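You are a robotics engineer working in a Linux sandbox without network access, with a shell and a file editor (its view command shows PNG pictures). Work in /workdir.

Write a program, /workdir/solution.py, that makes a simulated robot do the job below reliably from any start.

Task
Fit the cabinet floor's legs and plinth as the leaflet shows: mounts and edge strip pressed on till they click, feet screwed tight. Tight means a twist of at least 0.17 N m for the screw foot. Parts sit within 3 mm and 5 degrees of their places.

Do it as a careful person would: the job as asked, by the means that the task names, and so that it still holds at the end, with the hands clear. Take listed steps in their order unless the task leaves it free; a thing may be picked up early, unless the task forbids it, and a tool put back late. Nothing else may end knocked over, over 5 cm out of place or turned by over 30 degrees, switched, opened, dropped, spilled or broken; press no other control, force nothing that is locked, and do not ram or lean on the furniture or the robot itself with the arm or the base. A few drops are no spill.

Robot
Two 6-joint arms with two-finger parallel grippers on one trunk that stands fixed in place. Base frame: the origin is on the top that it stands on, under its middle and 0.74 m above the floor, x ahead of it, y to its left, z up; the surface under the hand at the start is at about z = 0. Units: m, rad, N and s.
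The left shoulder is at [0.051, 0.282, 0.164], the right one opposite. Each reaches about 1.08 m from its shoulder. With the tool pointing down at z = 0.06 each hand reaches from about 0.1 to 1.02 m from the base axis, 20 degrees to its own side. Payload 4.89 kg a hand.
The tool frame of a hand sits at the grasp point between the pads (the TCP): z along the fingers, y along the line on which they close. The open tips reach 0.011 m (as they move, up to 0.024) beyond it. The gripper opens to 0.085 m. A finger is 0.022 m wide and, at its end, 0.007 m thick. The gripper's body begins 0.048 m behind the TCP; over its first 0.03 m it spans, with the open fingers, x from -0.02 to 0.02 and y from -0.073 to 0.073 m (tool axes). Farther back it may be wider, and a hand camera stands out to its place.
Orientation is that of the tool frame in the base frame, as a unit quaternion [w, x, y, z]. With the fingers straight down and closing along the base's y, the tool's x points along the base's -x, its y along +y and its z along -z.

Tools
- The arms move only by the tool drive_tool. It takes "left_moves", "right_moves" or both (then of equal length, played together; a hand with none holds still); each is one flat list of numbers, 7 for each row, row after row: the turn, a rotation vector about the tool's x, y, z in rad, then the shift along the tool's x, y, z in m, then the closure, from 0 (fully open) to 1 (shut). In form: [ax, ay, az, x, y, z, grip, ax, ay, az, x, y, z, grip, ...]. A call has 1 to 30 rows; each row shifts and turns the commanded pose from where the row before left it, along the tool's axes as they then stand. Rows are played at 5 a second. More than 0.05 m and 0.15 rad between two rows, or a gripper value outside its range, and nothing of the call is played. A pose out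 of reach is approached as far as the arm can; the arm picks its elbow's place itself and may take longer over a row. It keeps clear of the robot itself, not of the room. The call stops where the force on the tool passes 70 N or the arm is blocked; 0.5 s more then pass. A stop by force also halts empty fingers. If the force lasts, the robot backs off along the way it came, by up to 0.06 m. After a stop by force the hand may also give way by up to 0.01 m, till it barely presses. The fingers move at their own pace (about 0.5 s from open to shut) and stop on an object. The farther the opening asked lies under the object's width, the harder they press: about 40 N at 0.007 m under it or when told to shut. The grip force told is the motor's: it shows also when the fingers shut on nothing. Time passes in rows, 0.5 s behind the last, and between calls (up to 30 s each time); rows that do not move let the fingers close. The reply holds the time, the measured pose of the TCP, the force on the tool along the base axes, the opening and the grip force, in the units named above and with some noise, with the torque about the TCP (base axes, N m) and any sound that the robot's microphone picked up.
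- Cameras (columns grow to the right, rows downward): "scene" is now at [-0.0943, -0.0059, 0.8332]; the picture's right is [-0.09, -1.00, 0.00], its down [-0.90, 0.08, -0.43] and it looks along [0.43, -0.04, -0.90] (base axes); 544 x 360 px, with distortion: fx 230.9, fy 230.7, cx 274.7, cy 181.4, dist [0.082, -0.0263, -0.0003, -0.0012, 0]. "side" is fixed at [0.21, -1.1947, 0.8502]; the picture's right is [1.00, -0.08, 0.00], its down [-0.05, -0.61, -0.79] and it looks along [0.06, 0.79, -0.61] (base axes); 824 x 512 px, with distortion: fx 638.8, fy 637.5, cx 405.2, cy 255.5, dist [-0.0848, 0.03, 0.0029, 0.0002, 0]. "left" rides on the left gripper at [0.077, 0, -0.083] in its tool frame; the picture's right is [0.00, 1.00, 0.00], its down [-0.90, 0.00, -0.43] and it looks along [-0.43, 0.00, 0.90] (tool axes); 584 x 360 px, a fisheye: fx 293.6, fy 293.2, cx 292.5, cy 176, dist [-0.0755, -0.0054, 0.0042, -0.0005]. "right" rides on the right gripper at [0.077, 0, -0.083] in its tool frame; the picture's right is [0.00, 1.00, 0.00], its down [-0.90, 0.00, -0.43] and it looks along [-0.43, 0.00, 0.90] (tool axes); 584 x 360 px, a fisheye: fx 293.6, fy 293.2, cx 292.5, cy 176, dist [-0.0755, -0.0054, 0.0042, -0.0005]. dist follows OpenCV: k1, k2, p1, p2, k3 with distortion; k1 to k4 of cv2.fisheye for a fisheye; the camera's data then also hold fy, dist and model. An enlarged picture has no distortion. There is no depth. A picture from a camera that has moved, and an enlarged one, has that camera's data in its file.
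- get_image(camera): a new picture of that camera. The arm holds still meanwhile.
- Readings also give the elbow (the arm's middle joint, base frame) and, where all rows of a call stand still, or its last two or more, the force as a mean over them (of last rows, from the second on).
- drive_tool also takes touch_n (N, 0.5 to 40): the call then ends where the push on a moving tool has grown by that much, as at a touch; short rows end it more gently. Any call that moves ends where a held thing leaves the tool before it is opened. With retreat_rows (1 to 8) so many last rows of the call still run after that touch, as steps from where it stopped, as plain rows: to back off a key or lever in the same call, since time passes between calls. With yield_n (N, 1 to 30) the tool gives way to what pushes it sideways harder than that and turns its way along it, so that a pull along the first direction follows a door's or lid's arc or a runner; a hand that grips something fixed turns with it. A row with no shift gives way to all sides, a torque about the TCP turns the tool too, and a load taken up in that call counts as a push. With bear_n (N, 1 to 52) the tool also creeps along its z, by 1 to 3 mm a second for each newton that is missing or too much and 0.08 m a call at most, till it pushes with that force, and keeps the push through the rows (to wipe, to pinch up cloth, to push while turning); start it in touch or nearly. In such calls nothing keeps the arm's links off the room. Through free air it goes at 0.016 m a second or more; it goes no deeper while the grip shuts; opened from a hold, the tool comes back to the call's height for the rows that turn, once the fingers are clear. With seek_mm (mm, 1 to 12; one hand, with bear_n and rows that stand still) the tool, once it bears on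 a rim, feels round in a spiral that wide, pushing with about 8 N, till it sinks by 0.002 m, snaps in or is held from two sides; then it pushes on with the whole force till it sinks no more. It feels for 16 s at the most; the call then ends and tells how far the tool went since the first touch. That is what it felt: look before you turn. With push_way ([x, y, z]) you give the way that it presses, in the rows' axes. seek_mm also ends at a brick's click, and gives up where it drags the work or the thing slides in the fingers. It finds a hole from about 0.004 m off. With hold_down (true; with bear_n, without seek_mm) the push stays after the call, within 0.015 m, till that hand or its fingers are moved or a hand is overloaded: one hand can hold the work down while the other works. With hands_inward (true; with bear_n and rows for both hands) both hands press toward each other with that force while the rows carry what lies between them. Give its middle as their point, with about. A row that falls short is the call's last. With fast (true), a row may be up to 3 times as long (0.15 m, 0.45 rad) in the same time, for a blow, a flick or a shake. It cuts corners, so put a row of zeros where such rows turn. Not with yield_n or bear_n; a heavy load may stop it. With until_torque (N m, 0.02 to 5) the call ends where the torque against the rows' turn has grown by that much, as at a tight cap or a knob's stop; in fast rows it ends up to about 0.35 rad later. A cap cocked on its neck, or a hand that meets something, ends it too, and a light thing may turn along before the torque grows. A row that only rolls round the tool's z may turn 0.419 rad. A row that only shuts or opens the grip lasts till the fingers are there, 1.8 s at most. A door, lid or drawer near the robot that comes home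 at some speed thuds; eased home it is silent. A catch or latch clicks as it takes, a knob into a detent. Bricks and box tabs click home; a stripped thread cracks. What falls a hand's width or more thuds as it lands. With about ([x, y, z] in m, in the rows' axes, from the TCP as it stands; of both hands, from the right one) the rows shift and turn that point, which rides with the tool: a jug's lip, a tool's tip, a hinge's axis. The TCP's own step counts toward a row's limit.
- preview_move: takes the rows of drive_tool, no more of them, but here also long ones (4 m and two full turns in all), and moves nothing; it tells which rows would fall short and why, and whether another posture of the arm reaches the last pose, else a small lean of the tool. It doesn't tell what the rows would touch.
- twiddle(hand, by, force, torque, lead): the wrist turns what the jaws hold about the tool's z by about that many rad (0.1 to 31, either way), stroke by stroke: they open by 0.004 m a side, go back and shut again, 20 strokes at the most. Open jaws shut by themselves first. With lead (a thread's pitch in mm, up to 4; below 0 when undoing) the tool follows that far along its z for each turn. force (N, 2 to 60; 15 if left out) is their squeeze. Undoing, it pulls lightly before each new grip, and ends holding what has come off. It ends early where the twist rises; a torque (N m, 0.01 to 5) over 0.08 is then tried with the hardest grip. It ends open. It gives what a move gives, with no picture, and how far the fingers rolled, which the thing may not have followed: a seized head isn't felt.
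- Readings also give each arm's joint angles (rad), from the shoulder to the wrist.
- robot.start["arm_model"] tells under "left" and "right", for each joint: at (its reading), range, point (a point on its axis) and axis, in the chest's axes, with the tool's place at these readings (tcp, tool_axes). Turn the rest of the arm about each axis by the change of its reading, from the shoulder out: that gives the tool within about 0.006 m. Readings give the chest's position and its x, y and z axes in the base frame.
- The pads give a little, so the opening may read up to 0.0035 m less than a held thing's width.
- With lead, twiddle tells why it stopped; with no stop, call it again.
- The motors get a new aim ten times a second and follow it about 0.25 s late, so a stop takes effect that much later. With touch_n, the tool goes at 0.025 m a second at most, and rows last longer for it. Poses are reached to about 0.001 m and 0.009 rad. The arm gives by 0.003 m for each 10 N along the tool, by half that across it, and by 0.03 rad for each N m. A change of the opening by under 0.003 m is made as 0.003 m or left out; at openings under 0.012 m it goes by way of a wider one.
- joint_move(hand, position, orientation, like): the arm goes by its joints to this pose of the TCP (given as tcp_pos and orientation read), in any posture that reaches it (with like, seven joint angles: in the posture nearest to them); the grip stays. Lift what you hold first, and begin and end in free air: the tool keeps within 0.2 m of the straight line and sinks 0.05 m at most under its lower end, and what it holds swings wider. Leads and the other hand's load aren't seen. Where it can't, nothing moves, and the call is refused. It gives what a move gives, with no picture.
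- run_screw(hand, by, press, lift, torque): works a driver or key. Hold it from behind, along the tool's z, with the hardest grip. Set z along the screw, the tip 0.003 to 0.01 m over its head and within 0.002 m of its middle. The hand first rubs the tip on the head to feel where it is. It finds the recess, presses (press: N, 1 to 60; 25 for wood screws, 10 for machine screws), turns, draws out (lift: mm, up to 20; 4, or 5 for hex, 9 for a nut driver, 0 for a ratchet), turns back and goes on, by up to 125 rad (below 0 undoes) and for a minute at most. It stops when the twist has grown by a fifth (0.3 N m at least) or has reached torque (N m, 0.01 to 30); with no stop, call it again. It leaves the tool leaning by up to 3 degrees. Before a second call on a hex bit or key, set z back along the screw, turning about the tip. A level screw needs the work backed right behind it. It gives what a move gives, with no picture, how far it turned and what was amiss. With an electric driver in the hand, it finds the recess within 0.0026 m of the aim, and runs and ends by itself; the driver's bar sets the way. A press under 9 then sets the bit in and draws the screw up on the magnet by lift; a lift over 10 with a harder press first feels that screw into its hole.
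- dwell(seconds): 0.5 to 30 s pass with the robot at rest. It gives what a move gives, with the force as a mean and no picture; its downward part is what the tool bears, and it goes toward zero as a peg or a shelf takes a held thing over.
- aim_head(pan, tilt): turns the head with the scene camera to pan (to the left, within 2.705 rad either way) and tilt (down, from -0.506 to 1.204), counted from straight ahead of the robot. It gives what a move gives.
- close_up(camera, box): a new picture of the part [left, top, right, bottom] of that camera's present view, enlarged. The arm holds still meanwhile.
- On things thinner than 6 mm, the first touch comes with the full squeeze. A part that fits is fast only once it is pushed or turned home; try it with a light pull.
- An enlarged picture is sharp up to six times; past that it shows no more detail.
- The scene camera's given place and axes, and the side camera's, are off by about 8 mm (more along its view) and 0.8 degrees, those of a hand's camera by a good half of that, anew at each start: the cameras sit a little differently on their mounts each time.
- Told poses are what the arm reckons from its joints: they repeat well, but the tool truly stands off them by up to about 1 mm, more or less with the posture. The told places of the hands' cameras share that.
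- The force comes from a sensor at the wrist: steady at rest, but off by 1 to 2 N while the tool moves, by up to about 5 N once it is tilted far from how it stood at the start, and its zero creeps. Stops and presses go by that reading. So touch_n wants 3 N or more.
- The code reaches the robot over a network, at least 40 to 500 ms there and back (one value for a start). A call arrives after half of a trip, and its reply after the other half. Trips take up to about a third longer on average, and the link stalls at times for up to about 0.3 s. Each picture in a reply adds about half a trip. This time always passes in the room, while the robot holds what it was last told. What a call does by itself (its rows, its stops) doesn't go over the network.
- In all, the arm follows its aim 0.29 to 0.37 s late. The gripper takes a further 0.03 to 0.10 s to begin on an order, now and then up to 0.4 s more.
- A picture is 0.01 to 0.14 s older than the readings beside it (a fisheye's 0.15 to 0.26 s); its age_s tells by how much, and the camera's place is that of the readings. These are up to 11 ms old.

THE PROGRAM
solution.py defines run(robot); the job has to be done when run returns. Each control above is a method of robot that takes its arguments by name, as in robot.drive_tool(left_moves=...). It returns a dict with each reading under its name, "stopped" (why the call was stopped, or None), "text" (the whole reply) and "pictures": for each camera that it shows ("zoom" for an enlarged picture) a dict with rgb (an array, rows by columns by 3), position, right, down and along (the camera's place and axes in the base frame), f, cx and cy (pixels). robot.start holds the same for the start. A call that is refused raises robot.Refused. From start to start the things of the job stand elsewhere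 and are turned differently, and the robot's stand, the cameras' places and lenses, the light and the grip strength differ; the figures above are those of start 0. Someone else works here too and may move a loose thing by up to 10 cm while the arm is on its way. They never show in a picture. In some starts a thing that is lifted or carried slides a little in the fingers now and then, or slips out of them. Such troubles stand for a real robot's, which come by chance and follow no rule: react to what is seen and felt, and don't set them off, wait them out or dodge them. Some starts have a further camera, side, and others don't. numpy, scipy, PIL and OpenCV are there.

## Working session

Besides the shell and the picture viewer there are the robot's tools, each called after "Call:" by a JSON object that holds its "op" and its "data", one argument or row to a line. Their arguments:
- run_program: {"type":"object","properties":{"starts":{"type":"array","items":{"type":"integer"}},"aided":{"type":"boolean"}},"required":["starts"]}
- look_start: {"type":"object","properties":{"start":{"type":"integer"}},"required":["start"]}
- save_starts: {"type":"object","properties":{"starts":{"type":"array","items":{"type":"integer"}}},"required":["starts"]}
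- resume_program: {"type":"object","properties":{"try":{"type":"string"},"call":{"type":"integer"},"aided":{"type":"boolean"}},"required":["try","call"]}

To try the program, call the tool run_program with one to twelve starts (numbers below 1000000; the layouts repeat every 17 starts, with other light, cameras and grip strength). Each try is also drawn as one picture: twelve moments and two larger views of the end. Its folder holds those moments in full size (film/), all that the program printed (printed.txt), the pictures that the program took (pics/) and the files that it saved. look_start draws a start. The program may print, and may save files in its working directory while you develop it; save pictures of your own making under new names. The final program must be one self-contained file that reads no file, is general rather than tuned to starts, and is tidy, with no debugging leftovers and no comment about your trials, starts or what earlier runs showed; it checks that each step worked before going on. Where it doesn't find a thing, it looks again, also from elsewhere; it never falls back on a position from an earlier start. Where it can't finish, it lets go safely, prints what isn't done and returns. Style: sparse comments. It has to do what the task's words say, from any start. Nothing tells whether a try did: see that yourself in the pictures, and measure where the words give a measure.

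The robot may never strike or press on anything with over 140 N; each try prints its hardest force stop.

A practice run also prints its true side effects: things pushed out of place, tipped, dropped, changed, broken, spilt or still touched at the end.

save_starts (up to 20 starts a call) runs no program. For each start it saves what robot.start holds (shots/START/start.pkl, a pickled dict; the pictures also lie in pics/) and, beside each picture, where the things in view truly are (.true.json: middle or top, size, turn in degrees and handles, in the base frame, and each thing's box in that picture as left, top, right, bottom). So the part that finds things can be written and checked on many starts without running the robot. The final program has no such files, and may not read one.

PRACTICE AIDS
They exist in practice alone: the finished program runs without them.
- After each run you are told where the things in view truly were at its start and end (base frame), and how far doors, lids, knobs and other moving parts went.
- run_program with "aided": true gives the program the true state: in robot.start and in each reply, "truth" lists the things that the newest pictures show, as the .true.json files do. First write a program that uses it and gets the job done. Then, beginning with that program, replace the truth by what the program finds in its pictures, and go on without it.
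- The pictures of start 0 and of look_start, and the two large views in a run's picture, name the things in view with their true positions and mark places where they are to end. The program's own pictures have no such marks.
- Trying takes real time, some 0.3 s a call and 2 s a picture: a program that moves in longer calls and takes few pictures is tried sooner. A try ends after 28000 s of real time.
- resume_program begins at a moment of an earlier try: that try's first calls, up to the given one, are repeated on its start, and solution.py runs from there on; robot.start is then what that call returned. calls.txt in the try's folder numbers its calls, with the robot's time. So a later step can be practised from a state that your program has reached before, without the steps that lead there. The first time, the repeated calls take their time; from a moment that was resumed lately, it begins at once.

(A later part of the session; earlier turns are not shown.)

```bash
cd /workdir && cat src/j_plan.py src/k_carry.py
```

```text
# ---------------------------------------------------------------- choosing grasps

class Grasps:
    """Tool poses in a thing's frame, all of one width, that keep the hand off the rest of the thing."""

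    def __init__(self, kind, width, specs, axes=np.eye(3), seats=True):
        poses, costs = [], []
        for point, across, lean, depth, cost in specs:
            closing = heading(math.radians(across))
            closing, approach = axes @ closing, axes @ rot(closing * math.radians(lean)) @ -Z
            for flip in 1, -1:
                poses.append(pose(frame(approach, flip * closing), point - approach * (tip_reach(width) - depth)))
                costs.append(cost)
        T, keep = np.array(poses), True
        for back, spare in (0, 0.003), (0.012, 0.006), (0.024, 0.006), (0.04, 0.006):
            balls = hand_balls(width + spare)
            pts = (balls[:, :3] - back * Z) @ T[:, :3, :3].transpose(0, 2, 1) + T[:, None, :3, 3]
            keep &= gaps(kind.solids, pts, balls[:, 3], 0.002).min(1) > 0
        self.width, self.T, self.cost, self.seats = width, T[keep], np.array(costs)[keep], seats


def corner_drop(lean, depth=0.009):
    """How far a leaning fingertip's corner lies beyond the point that is gripped."""
    return depth * abs(math.cos(math.radians(lean))) + 0.011 * abs(math.sin(math.radians(lean)))


def grasp_table():
    """Grasps by kind; those that cannot seat a part only serve to get it out of a tight place."""
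    around, skew = range(0, 360, 10), lambda a: abs(math.sin(math.radians(a)))
    along = [(x, lean) for x in np.arange(-0.12, 0.13, 0.03) for lean in (0, 20, -20, 35, -35, 50, -50)]
    aside = [(x, 12 * abs(x)) for x in (-0.12, -0.09, -0.062, 0.062, 0.09, 0.12)]
    on_tube = (0.022, 0.009, 0), (0.034, 0.009, 0.1), (0.043, 0.009, 0.3), (0.02, 0.005, 0.4), (0.034, 0.005, 0.5)
    return {
        MOUNT: [Grasps(MOUNT, 0.034, [((0, 0, 0.0055 + corner_drop(lean)), a, lean, 0.009, 0.3 * skew(a))
                                      for a in around for lean in (0, 15, 28, 38, 46, 54, 62)]),
                Grasps(MOUNT, 0.034, [((0, 0, z), a, lean, depth, cost + 0.5 * skew(a)) for a in around
                                      for lean in range(65, 150, 10) for z, depth, cost in on_tube], seats=False),
                Grasps(MOUNT, 0.058, [((0, y, z), a, lean, 0.005, 1) for a in (0, 180) for lean in range(35, 160, 10)
                                      for y in (-0.008, 0, 0.008) for z in (-0.002, 0.006)], seats=False),
                Grasps(MOUNT, 0.061, [((x, 0, 0.0195), 90, lean, 0.007, 1.5) for x in (-0.0145, 0.0145)
                                      for lean in range(0, 360, 10)], tipped(90), False),
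                Grasps(MOUNT, 0.01, [((x, 0, -0.0065), a, lean, depth, 2 - 100 * depth) for x in (-0.016, 0.016)
                                     for a in around for lean in (150, 160, 170, 180) for depth in (0.0015, 0.003)],
                       seats=False)],
        CLIP: [Grasps(CLIP, 0.044, [((0, 0, min(0.004 + corner_drop(lean), 0.016)), a, lean, 0.009, 0.2 * skew(a))
                                    for a in around for lean in (0, 15, 30, 40, 50)]),
               Grasps(CLIP, 0.044, [((0, 0, 0.011), a, lean, 0.005, 0.5) for a in around
                                    for lean in range(60, 181, 15)], seats=False),
               Grasps(CLIP, 0.0715, [((0, -0.0138, 0.016), a, lean, 0.007, 0.8) for a in (90, 270)
                                     for lean in range(0, 181, 15)], seats=False),
               Grasps(CLIP, 0.024, [((0, y, 0.018), a, lean, 0.007, 1) for a in (0, 180) for y in (-0.038, -0.052)
                                    for lean in range(0, 181, 15)], seats=False)],
        FOOT: [Grasps(FOOT, 0.0516, [((0, 0, 0.05), a, lean, 0.013, 0.6 * (lean > 0)) for a in around
                                     for lean in (0, 15, 28, 36, 43, 50, 57, 64)]),
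               Grasps(FOOT, 0.034, [((0, 0, 0.039 - corner_drop(lean)), a, lean, 0.009, 0.5) for a in around
                                    for lean in (*range(60, 130, 9), 131, 134, 137, 160, 180)], seats=False)],
        BOARD: [Grasps(BOARD, 0.012, [((x, 0, 0.064), 90, lean, 0.012, 12 * abs(x)) for x, lean in along]),
                Grasps(BOARD, 0.078, [((x, 0, 0.039), 90, lean, 0.003, cost) for x, cost in aside for lean in (0, 180)],
                       tipped(90), False)],
        STRIP: [Grasps(STRIP, 0.0188, [((x, 0, 0.0035 + corner_drop(lean, 0.006)), 90, lean, 0.006, 12 * abs(x))
                                      for x, lean in along]),
                Grasps(STRIP, 0.0188, [((x, 0, 0.0075), 90, 180, 0.004, cost) for x, cost in aside], seats=False),
                Grasps(STRIP, 0.015, [((x, 0, 0.0075), 90, lean, 0.0055, cost) for x, cost in aside for lean in (0, 180)],
                       tipped(90), False)],
    }


class Move:
    """One carry: a hand takes a thing in a grasp and brings it to a target pose, where a sequel may take over."""

    def __init__(self, cost, hand, thing, grasp, width, opening, target):
        self.cost, self.hand, self.thing, self.grasp = cost, hand, thing, grasp
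        self.width, self.opening, self.target = width, min(opening, FULL_GAP), target
        self.final, self.sequel = True, None


def awkwardness(T):
    """Grows as the tool leans and as its camera sinks to the bench."""
    lean = np.arccos(np.clip(-T[..., 2, 2], -1, 1))
    barred = np.where(lean > np.where(T[..., 2, 3] > 0.19, 1.65, 1.15), np.inf, 0)
    return lean ** 2 + 1.2 * np.maximum(0.45 - T[..., 2, :3] @ unit(CAMERA[:3, 3]), 0) + barred


STAND_OFF, LIFT = 0.07, 0.08


class Planner(Bench):
    def __init__(self, robot):
        super().__init__(robot)
        self.grasps = grasp_table()

    def tightness(self, hand, T, rise, solids, opening):
        """A cost for each tool pose, from the room along the ways in and up; infinite where there is none."""
        balls, first = hand_balls(opening), hand.solve(T)
        least = np.where(np.isnan(first[:, 0]), -1, 0.012)
        for back, up in (0, 0), (0.02, 0), (0, 0.025), (0.045, 0), (0, rise / 2), (STAND_OFF, 0), (0, rise):
            live = np.flatnonzero(least > 0.0015)
            P = T[live].copy()
            P[:, :3, 3] += up * Z - back * P[:, :3, 2]
            q = hand.solve(P)
            free = hand.clearance(q, solids, balls, 0.012)
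            least[live] = np.minimum(least[live], np.where(np.abs(q - first[live]).max(1) < 1, free, -1))
        return np.where(least > 0.0015, 0.003 / np.maximum(least, 0.0015), np.inf)

    def holds(self, hand, thing, family, poses, costs, rise, spare=0.008):
        """Adds to each grasp's cost that of holding the thing so at each pose; only the cheapest are checked."""
        T = np.array(poses)[:, None] @ family.T
        cost = costs + awkwardness(T)
        for failure in hand.failures:
            alike = (T[..., :3, :3] * failure[:3, :3]).sum((-1, -2)) > 2.8
            cost += 1.5 * (alike & (np.linalg.norm(T[..., :3, 3] - failure[:3, 3], axis=-1) < 0.02))
        live = np.isfinite(cost)
        q = hand.solve(T[live])
        effort = 0.03 * np.abs(q - hand.q).sum(1) + 0.1 * (3 - hand.sign * q[:, 5]) * (thing.kind is FOOT and rise > LIFT)
        cost[live] += np.nan_to_num(effort, nan=np.inf)
        cost[cost.argsort(1).argsort(1) >= max(900 // len(T), 5)] = np.inf
        live = np.isfinite(cost)
        cost[live] += self.tightness(hand, T[live], rise, self.solids(hand, [thing]), family.width + spare)
        return cost

    def families(self, thing, seating):
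        return [(hand, family) for hand in self.hands for family in self.grasps[thing.kind] if family.seats or not seating]

    def moves(self, thing, targets, rise, seating):
        """For each target pose, the best way to carry the thing there in one grasp, or None."""
        best, spares = [None] * len(targets), (0.014, 0.007)
        for hand, family in self.families(thing, seating):
            picks = np.vstack([self.holds(hand, thing, family, [thing.T], family.cost + 0.006 / s, LIFT, s) for s in spares])
            costs = self.holds(hand, thing, family, targets, picks.min(0), rise)
            for n, (k, cost) in enumerate(zip(costs.argmin(1), costs.min(1))):
                if cost < (best[n].cost if best[n] else np.inf):
                    opening = family.width + spares[picks[:, k].argmin()]
                    best[n] = Move(cost, hand, thing, family.T[k], family.width, opening, targets[n])
        return best

    def free_poses(self, thing, rests):
        """Poses in which a thing would lie clear of all else on the bench, at the roomiest places."""
        grid, size = level_grid((0.42, 0, 0.012), 0.02, (12, 34)).reshape(-1, 3), thing.kind.radius
        solids = self.blockers([thing]) + self.fixtures + [s for hand in self.hands for s in hand.base()]
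        room = np.minimum(gaps(solids, grid, most=0.12), -self.top.distance(grid) - 0.03)
        worth, poses = np.where(room > min(size, 0.05) + 0.015, room + 0.1 - 0.05 * np.abs(grid[:, 1]), -1), []
        while len(poses) < 72 * len(rests) and worth.max() > 0:
            spot = grid[worth.argmax()]
            worth[np.linalg.norm(grid - spot, axis=1) < 0.12] = -1
            for T in (moved(spin(k * math.pi / 6) @ rest, spot * (1, 1, 0)) for rest in rests for k in range(12)):
                pts = thing.kind.balls(T)[:, :3]
                if size < 0.05 or min(gaps(solids, pts).min(), -self.top.distance(pts).max() - 0.01) > 0.02:
                    poses.append(T)
        return poses

    def detour(self, thing, targets, rise, coming=()):
        """A move that sets the thing down elsewhere, from where it is easier to carry to a target past coming things."""
        poses = self.free_poses(thing, thing.kind.stable)
        moves = [m for m in self.moves(thing, poses, LIFT, False) if m] if poses else []
        if not moves:
            return None
        onward, present = np.array([20 - 5 * m.target[2, 2] for m in moves]), self.things
        self.things = [*present, *coming]
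        for hand, family in self.families(thing, True) if targets else []:
            costs = self.holds(hand, thing, family, targets, family.cost + 0.4, rise).min(0)
            costs = self.holds(hand, thing, family, [m.target for m in moves], costs, LIFT, 0.014)
            onward = np.minimum(onward, costs.min(1))
        self.things = present
        for move, rest in zip(moves, onward):
            move.cost, move.final = move.cost + rest, False
        return min(moves, key=lambda m: m.cost)

    def relay(self, thing, targets, rise):
        """A move that lifts a long thing which has fallen over, for the other hand to take it by its top."""
        kind, seating, options = thing.kind, self.grasps[thing.kind][0], []
        places = [(x, y, z) for x in (0.3, 0.42) for y in (-0.25, 0, 0.25) for z in (0.22, 0.32)]
        poses = [moved(spin(k * math.pi / 2) @ kind.resting(tipped(roll)), place)
                 for place in places for k in range(4) for roll in (-90, -45, 45, 90)]
        exposure = np.array([2 * T[2, 3] - np.linalg.norm((T - self.panel.T)[:2, 3]) for T in poses])
        for hand, family in self.families(thing, False):
            picks = self.holds(hand, thing, family, [thing.T], family.cost, LIFT, 0.012)[0]
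            if not family.seats and np.isfinite(picks).any():
                ends = self.holds(hand.other, thing, seating, targets, seating.cost, rise)
                gives = self.holds(hand, thing, family, poses, picks, 0) + exposure[:, None]
                costs = gives[:, :, None] + self.holds(hand.other, thing, seating, poses, ends.min(0), 0)[:, None]
                costs[:, np.abs(family.T[:, None, 0, 3] - seating.T[:, 0, 3]) < 0.055] = np.inf
                options += [(costs[n, g, k], hand, family, poses[n], family.T[g], seating.T[k], ends[:, k].argmin())
                            for n, g, k in np.argwhere(np.isfinite(costs))]
        for cost, hand, family, T, give, take, end in sorted(options, key=lambda o: o[0])[:300]:
            own, other = (h.solve([T @ grasp @ shift(z=-back) for back in (0, STAND_OFF / 2, STAND_OFF)])
                          for h, grasp in ((hand, give), (hand.other, take)))
            room = hand.other.clearance(other, hand.body(own[0]) + hand.body(own[2]), hand_balls(0.04))
            if room.min() > 0.005 and room[2] > 0.025:
                move = Move(cost, hand, thing, give, family.width, family.width + 0.012, T)
                move.sequel = Move(0, hand.other, thing, take, seating.width, seating.width + 0.02, targets[end])
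                return move
        return None

    def plan(self, things, targets, rise):
        """The next move toward bringing one of the things to one of the targets."""
        if things[0].kind in (BOARD, STRIP) and things[0].T[2, 2] < 0.7:
            return self.relay(things[0], targets, rise)
        moves = [m for thing in things for m in self.moves(thing, targets, rise, True) if m]
        for thing in things:
            if min([m.cost for m in moves if m.final] + [m.cost - 3 for m in moves if not m.final], default=9) > 3.5:
                moves += filter(None, [self.detour(thing, targets, rise)])
        return min(moves, key=lambda m: m.cost, default=None)


# ---------------------------------------------------------------- picking up and setting down

SQUEEZE = 0.008
SMALL_HOLD = np.array([0.01, 0.025, 0.025, 0.0015, 0.0015, 0.0005])
LONG_HOLD = np.array([0.01, 0.03, 0.04, 0.001, 0.002, 0.0005])
WIDER = np.array([1, 3, 3, 2, 2, 1])


class Carrier(Planner):
    def __init__(self, robot):
        super().__init__(robot)
        self.lost = []

    def lose(self, thing, where):
        self.things.remove(thing)
        self.lost.append((thing.kind, where * (1, 1, 0)))
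        self.views = []

    def inspect(self, thing, view):
        """Checks a resting thing against a new picture and corrects its pose."""
        known = [t for t in self.things if t is not thing]
        seen = alone = refine(thing, [view], self.top, known)
        if thing.views:
            seen = refine(thing, [view] + thing.views[:4], self.top, known)
        if seen is alone or seen.score < SURE - 0.07 or seen.backing < max(0.5, alone.backing - 0.12):
            if alone.score < SURE:
                return self.review(thing, [view])
            seen = alone
        thing.T, thing.views = seen.T, seen.views

    def review(self, thing, views):
        """Works out afresh, from two close views, how a thing lies."""
        for _ in range(2 - len(views)):
            views += filter(None, [self.look(thing.centre(), 0.17 + thing.kind.radius, unlike=views, but=[thing])])
        seen = identify(thing.kind, views, self.top, [t for t in self.things if t is not thing], thing.T)
        if seen.score < SURE - 0.1:
            self.lose(thing, thing.centre())
            raise Setback(f"a {thing.kind.name} is not where it was")
        thing.T, thing.views = seen.T, seen.views

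    def fits(self, hand, T, but):
        return hand.clearance(hand.solve(T), self.solids(hand, but), hand_balls(hand.gap))[0] > -0.0005

    def take(self, move):
        """Picks a thing up; False if it lies otherwise than the move was planned for."""
        hand, thing = move.hand, move.thing
        planned = thing.T @ move.grasp
        stand_off = planned @ shift(z=-STAND_OFF), [planned, moved(planned, Z * LIFT)]
        hand.opening, hand.aim = move.opening, planned
        self.go(hand, *stand_off)
        self.inspect(thing, hand.picture())
        T = thing.T @ move.grasp
        dist, angle = apart(planned, T)
        if dist > 0.012 or angle > 0.2 or not self.fits(hand, T, [thing]):
            hand.aim = None
            return False
        self.go(hand, *stand_off)
        self.views, thing.views = [], []
        self.close_on(hand, thing, T, move.width)
        hand.load, hand.origin, hand.aim, hand.exit = thing, thing.T, move.target @ move.grasp, moved(T, Z * LIFT)
        hand.leave()
        return True

    def close_on(self, hand, thing, T, width):
        """Moves in from a stand-off and grips."""
        hand.exit, opening = hand.T, hand.opening
        hand.move(T @ shift(z=-0.05))
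        if hand.feel(T, 6) and apart(hand.T, T)[0] > 0.002:
            raise Setback(f"the fingers met something on the way to a {thing.kind.name}")
        hand.zero()
        hand.grip(width - SQUEEZE)
        if abs(hand.gap - width + 0.001) > 0.0035:
            hand.grip(opening)
            raise Setback(f"a {thing.kind.name} was not gripped well")
        hand.hold = inv(hand.T) @ thing.T

    def reach(self, thing, family, poses):
        """Brings a hand above the handiest of some tool poses at a thing; returns the hand and that pose."""
        costs = [self.holds(hand, thing, family, poses, family.cost, LIFT, 0).max(0) for hand in self.hands]
        if not np.isfinite(costs).any():
            raise NoWay(f"there is no room to push on the {thing.kind.name}")
        n, k = np.unravel_index(np.argmin(costs), np.shape(costs))
        hand, T = self.hands[n], poses[0] @ family.T[k]
        hand.opening = family.width
        self.go(hand, moved(T, LIFT * Z), [P @ family.T[k] for P in poses])
        hand.exit = hand.T
        hand.move(moved(T, 0.025 * Z))
        hand.zero()
        return hand, T

    def watch(self, hand):
        """The hands that see a held thing, once the other one has gone to see it from the side."""
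        other, thing = hand.other, hand.load
        postures = hand.solve([hand.T, hand.exit, hand.T @ shift(z=-STAND_OFF), moved(hand.T, Z * -0.04)])
        solids = self.solids(other) + [s for q in postures if not np.isnan(q[0]) for s in hand.occupied(q)]
        screens = self.solids(other, [thing]) + hand.shape(False)
        pts = apply(thing.T, np.vstack(thing.kind.corners))
        pts, options = pts[::1 + len(pts) // 20], []
        for extra in 0, 0.08, 0.16:
            q, back = self.vantages(other, thing.centre(), 0.21 + 0.7 * thing.kind.radius + extra, solids, lowest=0.3)
            cameras = other.links(q)[0] @ CAMERA
            unseen = hidden(np.tile(pts, (len(q), 1)), np.repeat(cameras[:, :3, 3], len(pts), 0), screens)
            ahead = (pts - cameras[:, None, :3, 3]) @ cameras[:, :3, :3]
            unseen = (unseen.reshape(-1, len(pts)) | (ahead[..., 1] > 0.15 * ahead[..., 2])).mean(1)
            effort = np.abs((q - other.q) * (1, 1, 0.8, 0.6, 0.6, 0.5)).sum(1)
            options += zip(6 * unseen - 3 * np.abs(back @ hand.T[:3, 1]) + 0.1 * effort + 8 * extra, q)
        return [hand] + [other] * any(self.drive(other, q) for _, q in sorted(options, key=lambda o: o[0])[:3])

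    def check_hold(self, hand, views):
        """Measures how the thing sits between the fingers; a big turn or slide is believed only if it shows clearly."""
        thing, T = hand.load, hand.T
        if hand.dropped():
            raise Setback(f"a {thing.kind.name} slipped out")
        spread, turn = (LONG_HOLD, 0.05) if thing.kind.radius > 0.1 else (SMALL_HOLD, 0.2)
        axes, down = frame(T[:3, 1], thing.T[:3, 2] + 0.01 * T[:3, 2]), T[:3, :3].T @ -Z * (1, 0, 1)
        slips = [(angle, drop, 0.1 + 0.15 * bool(angle) + 14 * abs(drop))
                 for angle in (0, turn, -turn) for drop in (0, 0.006, -0.006, 0.012)]
        blockers, best = self.blockers([thing]), (0.25, thing.T)
        for angle, drop, doubt in [(0, 0, 0)] + slips:
            trial = Thing(thing.kind, T @ pose(rot(Y * angle), drop * down) @ hand.hold)
            score = support(fit([trial], views, blockers, spread * (WIDER if doubt else 1), 0.005, axes))
            best = max(best, (score - doubt, trial.T), key=lambda b: b[0])
            if doubt and best[0] > 0.6:
                break
        thing.T, hand.hold = best[1], inv(T) @ best[1]
        return best[0]

    def hand_over(self, move):
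        giver, taker, thing = move.hand, move.sequel.hand, move.thing
        self.go(giver, move.target @ move.grasp)
        giver.exit = giver.T
        for _ in range(2):
            self.check_hold(giver, [hand.picture() for hand in self.watch(giver)])
        taker.opening = move.sequel.opening
        self.go(taker, thing.T @ move.sequel.grasp @ shift(z=-STAND_OFF))
        self.check_hold(giver, [giver.picture(), taker.picture()])
        self.close_on(taker, thing, thing.T @ move.sequel.grasp, move.sequel.width)
        taker.load, taker.origin, taker.exit = thing, thing.kind.rests[0], None
        self.let_go(giver)

    def let_go(self, hand):
        hand.grip(hand.opening + SQUEEZE + 0.01, 2)
        hand.load, hand.aim, hand.exit = None, None, hand.T @ shift(z=-STAND_OFF)
        hand.leave()

    def set_down(self, hand, target):
        thing, T = hand.load, target @ inv(hand.hold)
        self.go(hand, moved(T, Z * LIFT), [T])
        self.check_hold(hand, [hand.picture()])
        T = target @ inv(hand.hold)
        if not self.fits(hand, T, []):
            T = moved(hand.T, Z * -LIFT)
        hand.exit = hand.T
        hand.move(moved(T, Z * 0.03))
        hand.zero()
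        hand.feel(moved(T, Z * -0.006), 4, 0.003)
        hand.relax()
        self.let_go(hand)
        thing.T = moved(target, (thing.centre() - apply(target, thing.kind.middle)) * (1, 1, 0))
        self.inspect(thing, self.note(hand.picture()))

    def recover(self):
        """Brings the hands back into free air, empty."""
        for hand in self.hands:
            if hand.aim is not None:
                hand.failures, hand.aim = hand.failures + [hand.aim], None
            if hand.load and hand.dropped():
                self.lose(hand.load, hand.T[:3, 3])
                hand.load = None
            if not hand.load and hand.gap > hand.opening + 0.0015:
                hand.grip(hand.gap + 0.008, 2)
            if hand.exit is not None:
                hand.relax()
                hand.leave()
        for hand in self.hands:
            if hand.load:
                self.set_down(hand, self.refuge(hand))

    def refuge(self, hand):
        """A pose on the bench in which the hand can leave what it holds; failing that, the one it came from."""
        kind = hand.load.kind
        poses = self.free_poses(hand.load, kind.stable if kind.radius > 0.05 else kind.rests[:5]) + [hand.origin]
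        T = np.array(poses) @ inv(hand.hold)
        cost = awkwardness(T) + self.tightness(hand, T, LIFT, self.solids(hand), hand.gap + 0.008)
        cost[-1] = -1 if kind is BOARD else min(cost[-1], 99)
        return poses[cost.argmin()]
```

```bash
cd /workdir && sed -n 1,270p src/l_job.py
```

```text
# ---------------------------------------------------------------- the job

TIGHT, HEAD = 0.23, 0.0516
PLINTH, STRIP_SEAT = np.array([0, -0.0902, 0.0083]), 0.066
SLIDING = np.array([0.003, 0.003, 0.05, 0.005, 0.005, 0.0008])
TIPPING = np.array([0.03, 0.003, 0.005, 0.003, 0.002, 0.0007])


class Slot:
    """A part's place in the panel's frame; entry is how far above it the part first meets its mate."""

    def __init__(self, kind, place, entry, spins):
        self.kind, self.entry, self.part, self.done = kind, entry, None, False
        self.turned, self.pops = 0.0, None
        self.places = [shift(*place) @ spin(2 * math.pi * k / spins) for k in range(spins)]
        self.place = self.places[0]


class Job(Carrier):
    def __init__(self, robot):
        super().__init__(robot)
        self.board, self.strip = Slot(BOARD, PLINTH, 0.0265, 2), Slot(STRIP, PLINTH + STRIP_SEAT * Z, 0.0125, 2)
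        self.feet = [Slot(FOOT, (x, y, 0.034), 0.016, 24) for x, y in SEATS]
        self.steps = [[Slot(MOUNT, (x, y, 0), 0.011, 2) for x, y in SEATS],
                      [Slot(CLIP, (x, y, 0.0045), 0.0455, 1) for x, y in SEATS[:2]],
                      self.feet, [self.board], [self.strip]]
        self.slots = [slot for step in self.steps for slot in step]
        self.upright = False

    @property
    def up(self):
        return self.panel.T[:3, 2]

    def assembly(self):
        return [self.panel] + [slot.part for slot in self.slots if slot.part]

    def loose(self, *kinds):
        return [t for t in self.things if t.kind in kinds and t not in self.assembly()]

    def arrange(self):
        for slot in self.slots:
            if slot.part:
                slot.part.T = self.panel.T @ slot.place

    def follow_panel(self, views):
        body, before = [t for t in self.assembly() if t.kind in (PANEL, MOUNT, FOOT)], self.panel.T
        for reach in 0.005, 0.015:
            score = support(fit(body, views, self.blockers(body), SLIDING, reach))
            if score < 0.6:
                self.panel.T = before
            self.arrange()
            if score >= 0.6:
                return True
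        return False

    def find_panel(self):
        """Looks for the panel from farther off; tells whether it was found."""
        self.views = []
        for _ in range(2):
            self.look(self.panel.T[:3, 3] + 0.04 * Z, 0.38, unlike=self.views, but=self.assembly())
        if self.follow_panel(self.views):
            return True
        for seen in find(PANEL, self.views, self.top, [t for t in self.things if t not in self.assembly()], 1)[:1]:
            self.panel.T = min(seen.T, seen.T @ spin(math.pi), key=lambda T: apart(T, self.panel.T)[1])
            self.arrange()
        return self.follow_panel(self.views)

    def track(self, views):
        """Follows the panel, which slides a little whenever it is worked on."""
        if not self.follow_panel(views):
            self.find_panel()
            raise Setback("the panel was not where it had been")

    def low_side(self, afresh):
        """The side to which the panel tips, in its own frame, or None if it lies level."""
        if afresh:
            self.views, body = [], self.assembly()
            for _ in range(3):
                self.look(self.panel.centre(), 0.3, unlike=self.views, but=body)
            for reach in 0.01, 0.004:
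                fit(body, self.views, self.blockers(body), LOOSE, reach)
            self.track(self.views)
        side = min((X, -X, Y, -Y), key=lambda way: self.panel.T[2, :3] @ way)
        return side if self.panel.T[2, :3] @ side < -0.012 else None

    def free_slide(self, side):
        """The longest shift of the panel away from one of its sides that leaves room for the other things."""
        rim = np.vstack([t.kind.balls(t.T) for t in self.assembly()])[:, :3]
        solids = self.blockers(self.assembly()) + self.fixtures + POST + [s for h in self.hands for s in h.base()]
        small = [s for t in self.loose(MOUNT, CLIP, FOOT) for s in t.solids()]
        ways = [far * spin(yaw_of(self.panel.T) + turn)[:3, :3] @ -side
                for far in (0.08, 0.06, 0.045) for turn in (0, 0.15, -0.15, 0.3, -0.3)]
        return next((way for way in ways if gaps(small, rim + way).min() > 0.03
                     and min(gaps(solids, rim + t * way).min() for t in (0.5, 1)) > 0.002), None)

    def level_panel(self):
        """A panel that tips over the mat's edge is pushed onto the mat, for the plinth needs it level."""
        for afresh in False, True:
            side = self.low_side(afresh)
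            way = None if side is None else self.free_slide(side)
            if way is None:
                return
        edge, gap = side * (0.169, 0.119, 0) - 0.01 * Z, 0.008 * unit(way)
        tips = Grasps(PANEL, 0.06, [(edge, 90 * abs(side[0]), lean, 0, 0) for lean in (0, 12, -12, 24, -24)])
        hand, T = self.reach(self.panel, tips, [self.panel.T, moved(self.panel.T, way / 2)])
        if hand.feel(T, 5):
            raise Setback("the fingers met something beside the panel")
        hand.feel(moved(T, gap + way), 30)
        slid = hand.T[:3, 3] - T[:3, 3] - gap
        self.panel.T, hand.exit = moved(self.panel.T, slid), moved(hand.exit, slid)
        self.arrange()
        hand.move(moved(T, slid), 0.004)
        hand.leave()
        self.low_side(True)

    def track_plinth(self, hands):
        """Measures how the board stands in its clips, which can tip on the mounts; the strip's place follows it."""
        slots, trials, views = [slot for slot in (self.board, self.strip) if slot.part], [], []
        for _ in range(2):
            views += filter(None, [self.look(slots[-1].part.centre(), 0.28, hands, views, self.assembly())])
        self.track(views)
        blockers, foot = self.blockers([slot.part for slot in slots]), self.panel.T @ shift(*PLINTH)
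        for lean in -0.03, 0.02, 0.07, 0.12, 0.17:
            T = foot @ pose(rot(X * lean))
            body = [Thing(BOARD, T), Thing(STRIP, T @ shift(z=STRIP_SEAT))][:len(slots)]
            trials.append((support(fit(body, views, blockers, TIPPING, 0.004, self.panel.T[:3, :3])), body[0].T))
        score, T = max(trials, key=lambda trial: trial[0])
        if score < 0.5:
            raise Setback("the plinth is not in its clips")
        self.board.place = inv(self.panel.T) @ T
        self.strip.places = [self.board.place @ shift(z=STRIP_SEAT) @ spin(turn) for turn in (0, math.pi)]
        self.strip.place = self.strip.places[0]
        self.arrange()
        return score

    # ------------------------------------------------------------ joining

    def line_up(self, hand, slot, target):
        """Brings the held part to just above its place, correcting by eye."""
        slot.place = min(slot.places, key=lambda place: apart(self.panel.T @ place, target)[1])
        goal = lambda height: self.panel.T @ shift(z=height) @ slot.place @ inv(hand.hold)
        self.go(hand, goal(slot.entry + 0.06), [goal(0)])
        if not self.follow_panel([hand.picture()]):
            if not self.find_panel():
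                raise Setback("the panel was not found")
            self.go(hand, goal(slot.entry + 0.06), [goal(0)])
        hand.exit = hand.T
        hand.feel(goal(slot.entry + 0.025), 6, 0.005)
        watchers = self.watch(hand)
        for _ in range(4):
            views = [h.picture() for h in watchers]
            self.follow_panel(views)
            self.check_hold(hand, views)
            T = goal(slot.entry + 0.007)
            if np.isnan(hand.solve(goal(0))[0, 0]) or not self.fits(hand, T, []):
                raise Setback(f"the {slot.kind.name} has shifted too far in the fingers")
            dist, angle = apart(hand.T, T)
            hand.move(T, 0.01)
            if dist < 0.0015 and angle < 0.03:
                break
        hand.zero()

    def height(self, hand, slot):
        """How far the held part is above its place."""
        return (inv(self.panel.T @ slot.place) @ hand.T @ hand.hold)[2, 3]

    def lower(self, hand, slot, height, force=5):
        hand.feel(moved(hand.T, self.up * (height - self.height(hand, slot))), force, 0.003)
        return self.height(hand, slot)

    def sink(self, hand, slot, height, **options):
        """Presses lightly until the held part is down at a height or sinks no more."""
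        before = self.height(hand, slot)
        for _ in range(6):
            hand.press(10, -self.up, **options)
            now = self.height(hand, slot)
            if now < height or now > before - 0.002:
                return now
            before = now
        return before

    def click_in(self, hand, slot):
        self.lower(hand, slot, slot.entry - 0.004)
        snaps = self.state["snaps"]
        if self.sink(hand, slot, 0.005) > slot.entry - 0.004:
            hand.press(20, -self.up, seek_mm=4)
        for force in 32, 42, 52:
            if self.state["snaps"] == snaps and -0.004 < self.height(hand, slot) < slot.entry - 0.003:
                hand.press(force, -self.up, 8)
        hand.relax()
        return self.state["snaps"] > snaps

    def cap(self, hand, slot):
        """Once the strip has been pressed hard it is never lifted again, for the board might come with it."""
        self.lower(hand, slot, slot.entry - 0.004)
        if self.sink(hand, slot, 0.0038, yield_n=2) > 0.0038:
            hand.press(12, -self.up, seek_mm=4)
            if self.sink(hand, slot, 0.0038, yield_n=2) > 0.0038:
                return False
        self.bear_on_strip(hand, [32])
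        hand.hold = inv(hand.T) @ moved(hand.T @ hand.hold, -self.up * self.height(hand, slot))
        return True

    def slide_on(self, hand, slot):
        if self.lower(hand, slot, -0.001) > 0.002 and self.sink(hand, slot, 0.002) > slot.entry - 0.004:
            hand.press(12, -self.up, seek_mm=3)
        if 0.002 < self.height(hand, slot) < slot.entry - 0.004:
            self.sink(hand, slot, 0.002)
        hand.relax()
        return self.height(hand, slot) < 0.003

    def drop_in(self, hand, slot):
        """A foot is let go just above its thread, which would jerk the mount loose if the foot were held."""
        return self.lower(hand, slot, 0.0138, 4) < 0.0148

    def seat(self, hand, slot, target):
        engage = {MOUNT: self.click_in, CLIP: self.slide_on, FOOT: self.drop_in, BOARD: self.slide_on, STRIP: self.cap}
        for _ in range(3):
            self.line_up(hand, slot, target)
            if engage[slot.kind](hand, slot):
                break
            hand.relax()
            hand.leave()
            if slot.kind is STRIP:
                self.track_plinth([hand.other])
        else:
            raise Setback(f"a {slot.kind.name} did not go in")
        slot.part, slot.done, hand.load = hand.load, slot.kind is not FOOT, None
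        if slot.kind is FOOT:
            slot.place, slot.turned = shift(z=0.012) @ slot.place, 0.0
        if slot.kind is STRIP and self.unsnapped() <= 0:
            self.straighten(hand)
        else:
            hand.relax()
        self.withdraw(hand)

    def withdraw(self, hand):
        self.arrange()
        self.let_go(hand)
        self.track([hand.picture()])

    # ------------------------------------------------------------ the plinth

    def bear_on_strip(self, hand, forces):
        """Pushes the strip toward the bases of the mounts; a push straight down would lever them out."""
        snaps, aim = self.state["snaps"], (0, SEATS[0][1] - 0.017, 0)
        way = unit(apply(self.panel.T, aim) - apply(self.panel.T @ self.strip.place, (0, 0, 0.015)))
        for force in forces:
            if self.state["snaps"] == snaps:
                hand.press(force, way, 8, yield_n=2)
        if self.state["snaps"] > snaps:
            self.strip.pops = self.state["pops"]
        hand.press(2, -self.up, 8, yield_n=2)

    def press_strip(self):
        """Presses the strip home with the fingertips."""
        self.track_plinth(self.hands)
        tips = Grasps(STRIP, 0, [((x, 0, 0.019), a, 0, 0, 12 * abs(x)) for x in (0, 0.03, -0.03) for a in (0, 90)])
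        hand, T = self.reach(self.strip.part, tips, [self.strip.part.T])
        if hand.feel(moved(T, -0.01 * Z), 4, 0.003):
            self.bear_on_strip(hand, [12, 32, 42])
        hand.leave()

    def straighten(self, hand):
        """Draws the gripped plinth outward until the clips' rings bear on the mounts, and eases its weight onto
        them there; let go in any other way, it tips the clips."""
        hand.exit = hand.T @ shift(z=-STAND_OFF)
        end = spin(math.pi * ((self.panel.T[:3, 0] @ (hand.T @ hand.hold)[:3, 0]) < 0))
```

```bash
cd /workdir && sed -n 271,530p src/l_job.py
```

```text
        grasp = shift(z=STRIP_SEAT) @ end @ inv(hand.hold)
        goal = lambda out, lean: self.panel.T @ shift(*PLINTH + (0, -out, 0.0025)) @ pose(rot(X * -lean)) @ grasp
        hand.move(goal(0, 0), 0.001, 3)
        hand.zero()
        hand.move(goal(0.003, 0.05), 0.001)
        hand.move(goal(0.003, 0.025), 0.001, 3)
        down = hand.T[:3, :3].T @ -self.up
        for _ in range(15):
            if hand.push() @ down < -2.6:
                break
            hand.rows([(0, 0, 0, *0.0004 * down)] + [np.zeros(6)] * 3)

    def true_up(self):
        """Checks that the plinth stands upright, and grips it again if it does not."""
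        self.track_plinth(self.hands)
        off, lean = apart(self.board.place @ shift(z=0.039), shift(*PLINTH + 0.039 * Z))
        self.upright, strip = off < 0.003 and lean < 0.04, self.strip.part
        if not self.upright:
            move = self.moves(strip, [strip.T], LIFT, True)[0]
            if not move:
                raise NoWay("there is no room to grip the plinth")
            hand, T = move.hand, strip.T @ move.grasp @ shift(z=0.004)
            hand.opening = move.opening
            self.go(hand, T @ shift(z=-STAND_OFF), [T])
            self.close_on(hand, strip, T, move.width)
            self.straighten(hand)
            self.withdraw(hand)

    # ------------------------------------------------------------ the feet

    def free_arc(self, hand, foot, T, depth):
        """Postures along the longest tightening stroke about a tool pose that is free down to a depth."""
        rolls = np.linspace(hand.high[5], hand.low[5], 60)[::hand.sign]
        levels = [np.fmax(*hand.solve([moved(T, Z * -down) @ spin(a) for a in (0, 1)])) for down in (0, depth)]
        postures = np.repeat(np.array(levels)[:, None], 60, 1)
        postures[..., 5] = rolls
        free = (hand.clearance(postures, self.solids(hand, [foot]), hand_balls(0.064)).reshape(2, -1) > 0.004).all(0)
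        edges = np.flatnonzero(np.diff(np.r_[0, free, 0])).reshape(-1, 2)
        first, last = max(edges, key=lambda e: e[1] - e[0], default=(0, 0))
        return postures[0, first:last]

    def hover(self, foot, depth, turning):
        """Brings a hand straight above a foot in its mount; returns it, its free stroke and its grip on the head."""
        grasp = self.grasps[FOOT][0].T[0]
        arcs = [(self.free_arc(hand, foot, foot.T @ grasp, depth), hand) for hand in self.hands]
        arc, hand = max(arcs, key=lambda a: len(a[0]) - 2 * np.abs(a[0][:1] - a[1].q)[:, :3].sum())
        if len(arc) < (8 if turning else 1):
            raise NoWay("there is no room to grip a foot")
        postures = arc[1:-1:6] if turning else arc[len(arc) // 2:][:1]
        grasp = inv(foot.T) @ hand.tool(postures[0])
        hand.opening = 0.066
        self.go(hand, foot.T @ grasp @ shift(z=-0.055), [hand.tool(q) for q in postures])
        self.track([hand.picture()])
        return hand, arc, foot.T @ grasp

    def screw(self, slot):
        """A foot that has not been turned yet counts as loose until it is felt in its mount."""
        foot, fresh = slot.part, slot.turned == 0
        hand, arc, T = self.hover(foot, 0.015, True)
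        slot.part = None if fresh else foot
        self.close_on(hand, foot, T, HEAD)
        slot.part = foot
        while not self.stroke(hand, slot, hand.sign * (hand.q[5] - arc[-1, 5])):
            if slot.turned > 24:
                slot.part = None if fresh and T[2, 3] - hand.T[2, 3] < 0.003 else foot
                raise Setback("a foot turns without getting tight")
            spring = hand.push() * GIVE * Z
            hand.grip(0.064)
            hand.rows([(0, 0, 0, *spring)])
            hand.roll(hand.sign * (hand.q[5] - arc[0, 5]), rest=1)
            hand.grip(HEAD - SQUEEZE)
        slot.place, slot.done = shift(z=0.034 - slot.place[2, 3]) @ slot.place, True
        self.withdraw(hand)

    def stroke(self, hand, slot, angle):
        """Turns the gripped foot by up to an angle, slowly near the end of its thread; tells whether it is tight.
        The push is kept until the fingers open, so that the mount cannot rise."""
        angle = min(angle, max(24.1 - slot.turned, 0.5))
        fast = float(np.clip(17.0 - slot.turned, 0, max(angle, 0)))
        for part, step, force in (fast, 0.25, 8), (angle - fast, 0.08, 10):
            if part > 0.05:
                before = hand.q[5]
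                stopped = hand.roll(part, step, bear_n=force, until_torque=0.16)
                slot.turned += hand.sign * (before - hand.q[5])
                if stopped and self.tighten(hand):
                    return True
        return False

    def tighten(self, hand):
        twists = []
        for _ in range(7):
            hand.roll(0.04, 0.02, 2, bear_n=10)
            twists.append(hand.twist())
            if len(twists) > 2 and np.mean(twists[-3:]) > TIGHT:
                return True
        return False

    def unsnapped(self):
        fitted = sum(slot.done for slot in self.slots if slot.kind in (MOUNT, STRIP))
        return fitted - self.state["snaps"] + self.state["pops"]

    def relatch(self, slot):
        """A mount that has popped takes again once the fingers, reaching past its foot, lift it and push it home."""
        hand, _, T = self.hover(slot.part, 0.04, False)
        hand.exit = hand.T
        hand.move(T @ shift(z=-0.01))
        hand.feel(T @ shift(z=0.04), 4)
        hand.zero()
        hand.grip(HEAD - SQUEEZE)
        hand.move(moved(hand.T, 0.0035 * self.up), 0.001, 3)
        for force in 8, 18, 25, 32:
            if self.unsnapped() > 0 or force < 10:
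                hand.press(force, -self.up, 6, yield_n=1)
        hand.press(2, -self.up, 6, yield_n=1)
        slot.pops = self.state["pops"]
        hand.grip(0.07, 2)
        hand.move(T)
        self.withdraw(hand)

    def secure(self, near):
        """Goes over the push fits, the nearest first, until as many have snapped home as there should be."""
        for slot in sorted(self.feet + [self.strip], key=lambda slot: apart(slot.place, near.place)[0]):
            if slot.done and self.unsnapped() > 0 and slot.pops != self.state["pops"]:
                self.press_strip() if slot is self.strip else self.relatch(slot)

    # ------------------------------------------------------------ the order of work

    def carry(self, move, slot):
        if not self.take(move):
            return False
        if move.sequel:
            self.hand_over(move)
            move = move.sequel
        if move.final:
            self.seat(move.hand, slot, move.target)
        else:
            self.set_down(move.hand, move.target)
        return True

    def next_move(self, slot):
        """The move that brings a part nearer to a slot, or else one that gets another part out of the way."""
        things, rise = self.loose(slot.kind), slot.entry + 0.06
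        targets = [self.panel.T @ place for place in slot.places]
        others = self.loose(MOUNT, CLIP, FOOT, STRIP)
        space = np.vstack([slot.kind.balls(moved(targets[0], Z * up))[:, :3] for up in (0, 0.02, 0.04)])
        for thing in others:
            if gaps(thing.solids(), space).min() < 0.005 or self.panel.solids()[0].distance(thing.centre() * (1, 1, 0.3)) < 0:
                return self.plan([thing], targets, rise) if thing in things else self.detour(thing, [], rise)
        move = self.plan(things, targets, rise)
        places = np.array([t.centre() for t in things] + [targets[0][:3, 3]])
        for thing in sorted(others, key=lambda t: gaps(t.solids(), places, most=0.3).min())[:0 if move else 6]:
            self.things.remove(thing)
            helps = thing not in things and self.plan(things, targets, rise)
            self.things.append(thing)
            move = helps and self.detour(thing, [], rise)
            if move:
                break
        return move

    def free_strip(self):
        """Moves the strip early if the board, once it is fitted, would make it hard to pick up."""
        board = Thing(BOARD, self.panel.T @ self.board.place @ pose(rot(X * 0.12), (0, -0.004, 0)))
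        targets, rise = [board.T @ shift(z=STRIP_SEAT) @ spin(turn) for turn in (0, math.pi)], self.strip.entry + 0.06
        for _ in range(3):
            strip = self.locate(STRIP)[0]
            self.things.append(board)
            costs = [move.cost for move in self.moves(strip, targets, rise, True) if move]
            self.things.remove(board)
            move = min(costs, default=9) > 2.6 and self.detour(strip, targets, rise, [board])
            if not move or self.carry(move, self.strip):
                break

    def locate(self, kind):
        """The loose things of a kind, once whatever has gone missing has been looked for."""
        while self.lost:
            self.search(*self.lost.pop(), looks=8)
        if not self.loose(kind):
            self.search(kind, self.panel.centre())
        if not self.loose(kind):
            raise Setback(f"a {kind.name} was not found")
        return self.loose(kind)

    def advance(self, slot):
        """Makes one move toward filling a slot."""
        if not slot.part:
            things = self.locate(slot.kind)
            move = self.next_move(slot)
            if not move:
                for thing in things:
                    self.review(thing, [])
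                raise NoWay(f"no way was found to move a {slot.kind.name}")
            self.carry(move, slot)
        if slot.part and not slot.done:
            self.screw(slot)

    def persist(self, action, finished=None, tries=3):
        """Repeats an action, recovering from setbacks, until it has led to its end or else has run through once."""
        for _ in range(tries):
            if finished and finished():
                break
            try:
                self.recover()
                action()
                if not finished:
                    break
            except Setback as setback:
                print(f"Setback: {setback}")

    def fill(self, slot):
        self.persist(lambda: self.advance(slot), lambda: slot.done, 10)
        return slot.done

    def check(self, slot):
        """Makes good what the last step may have disturbed."""
        for _ in range(3 if self.strip.done else 1):
            self.persist(lambda: self.secure(slot), lambda: self.unsnapped() <= 0)
            if self.strip.done:
                self.upright = False
                self.persist(self.true_up, lambda: self.upright, 7)
            elif self.board.done:
                self.persist(lambda: self.track_plinth(self.hands))
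            if self.unsnapped() <= 0:
                break

    def work(self):
        self.survey()
        for step in self.steps:
            if not self.board.done:
                self.persist(self.level_panel)
            if self.board in step:
                self.persist(self.free_strip)
            away = lambda slot: min(np.linalg.norm((self.panel.T @ slot.place)[:3, 3] - h.shoulder) for h in self.hands)
            for slot in sorted(step, key=away, reverse=True):
                if not self.fill(slot):
                    return
                self.check(slot)

    def finish(self):
        for hand in self.hands:
            self.persist(lambda: self.park(hand))

    def faults(self):
        faults = [f"a {slot.kind.name} is not fitted" for slot in self.slots if not slot.done]
        faults += ["a mount or the strip has not clicked home"] * (self.unsnapped() > 0)
        return faults + ["the plinth does not stand true"] * (self.strip.done and not self.upright)


def run(robot):
    job = Job(robot)
    for part in job.work, job.finish:
        try:
            part()
        except (Setback, robot.Refused) as setback:
            print(f"Stopped: {setback}")
    print("Not done: " + "; ".join(job.faults()) if job.faults() else "All parts are fitted.")
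```

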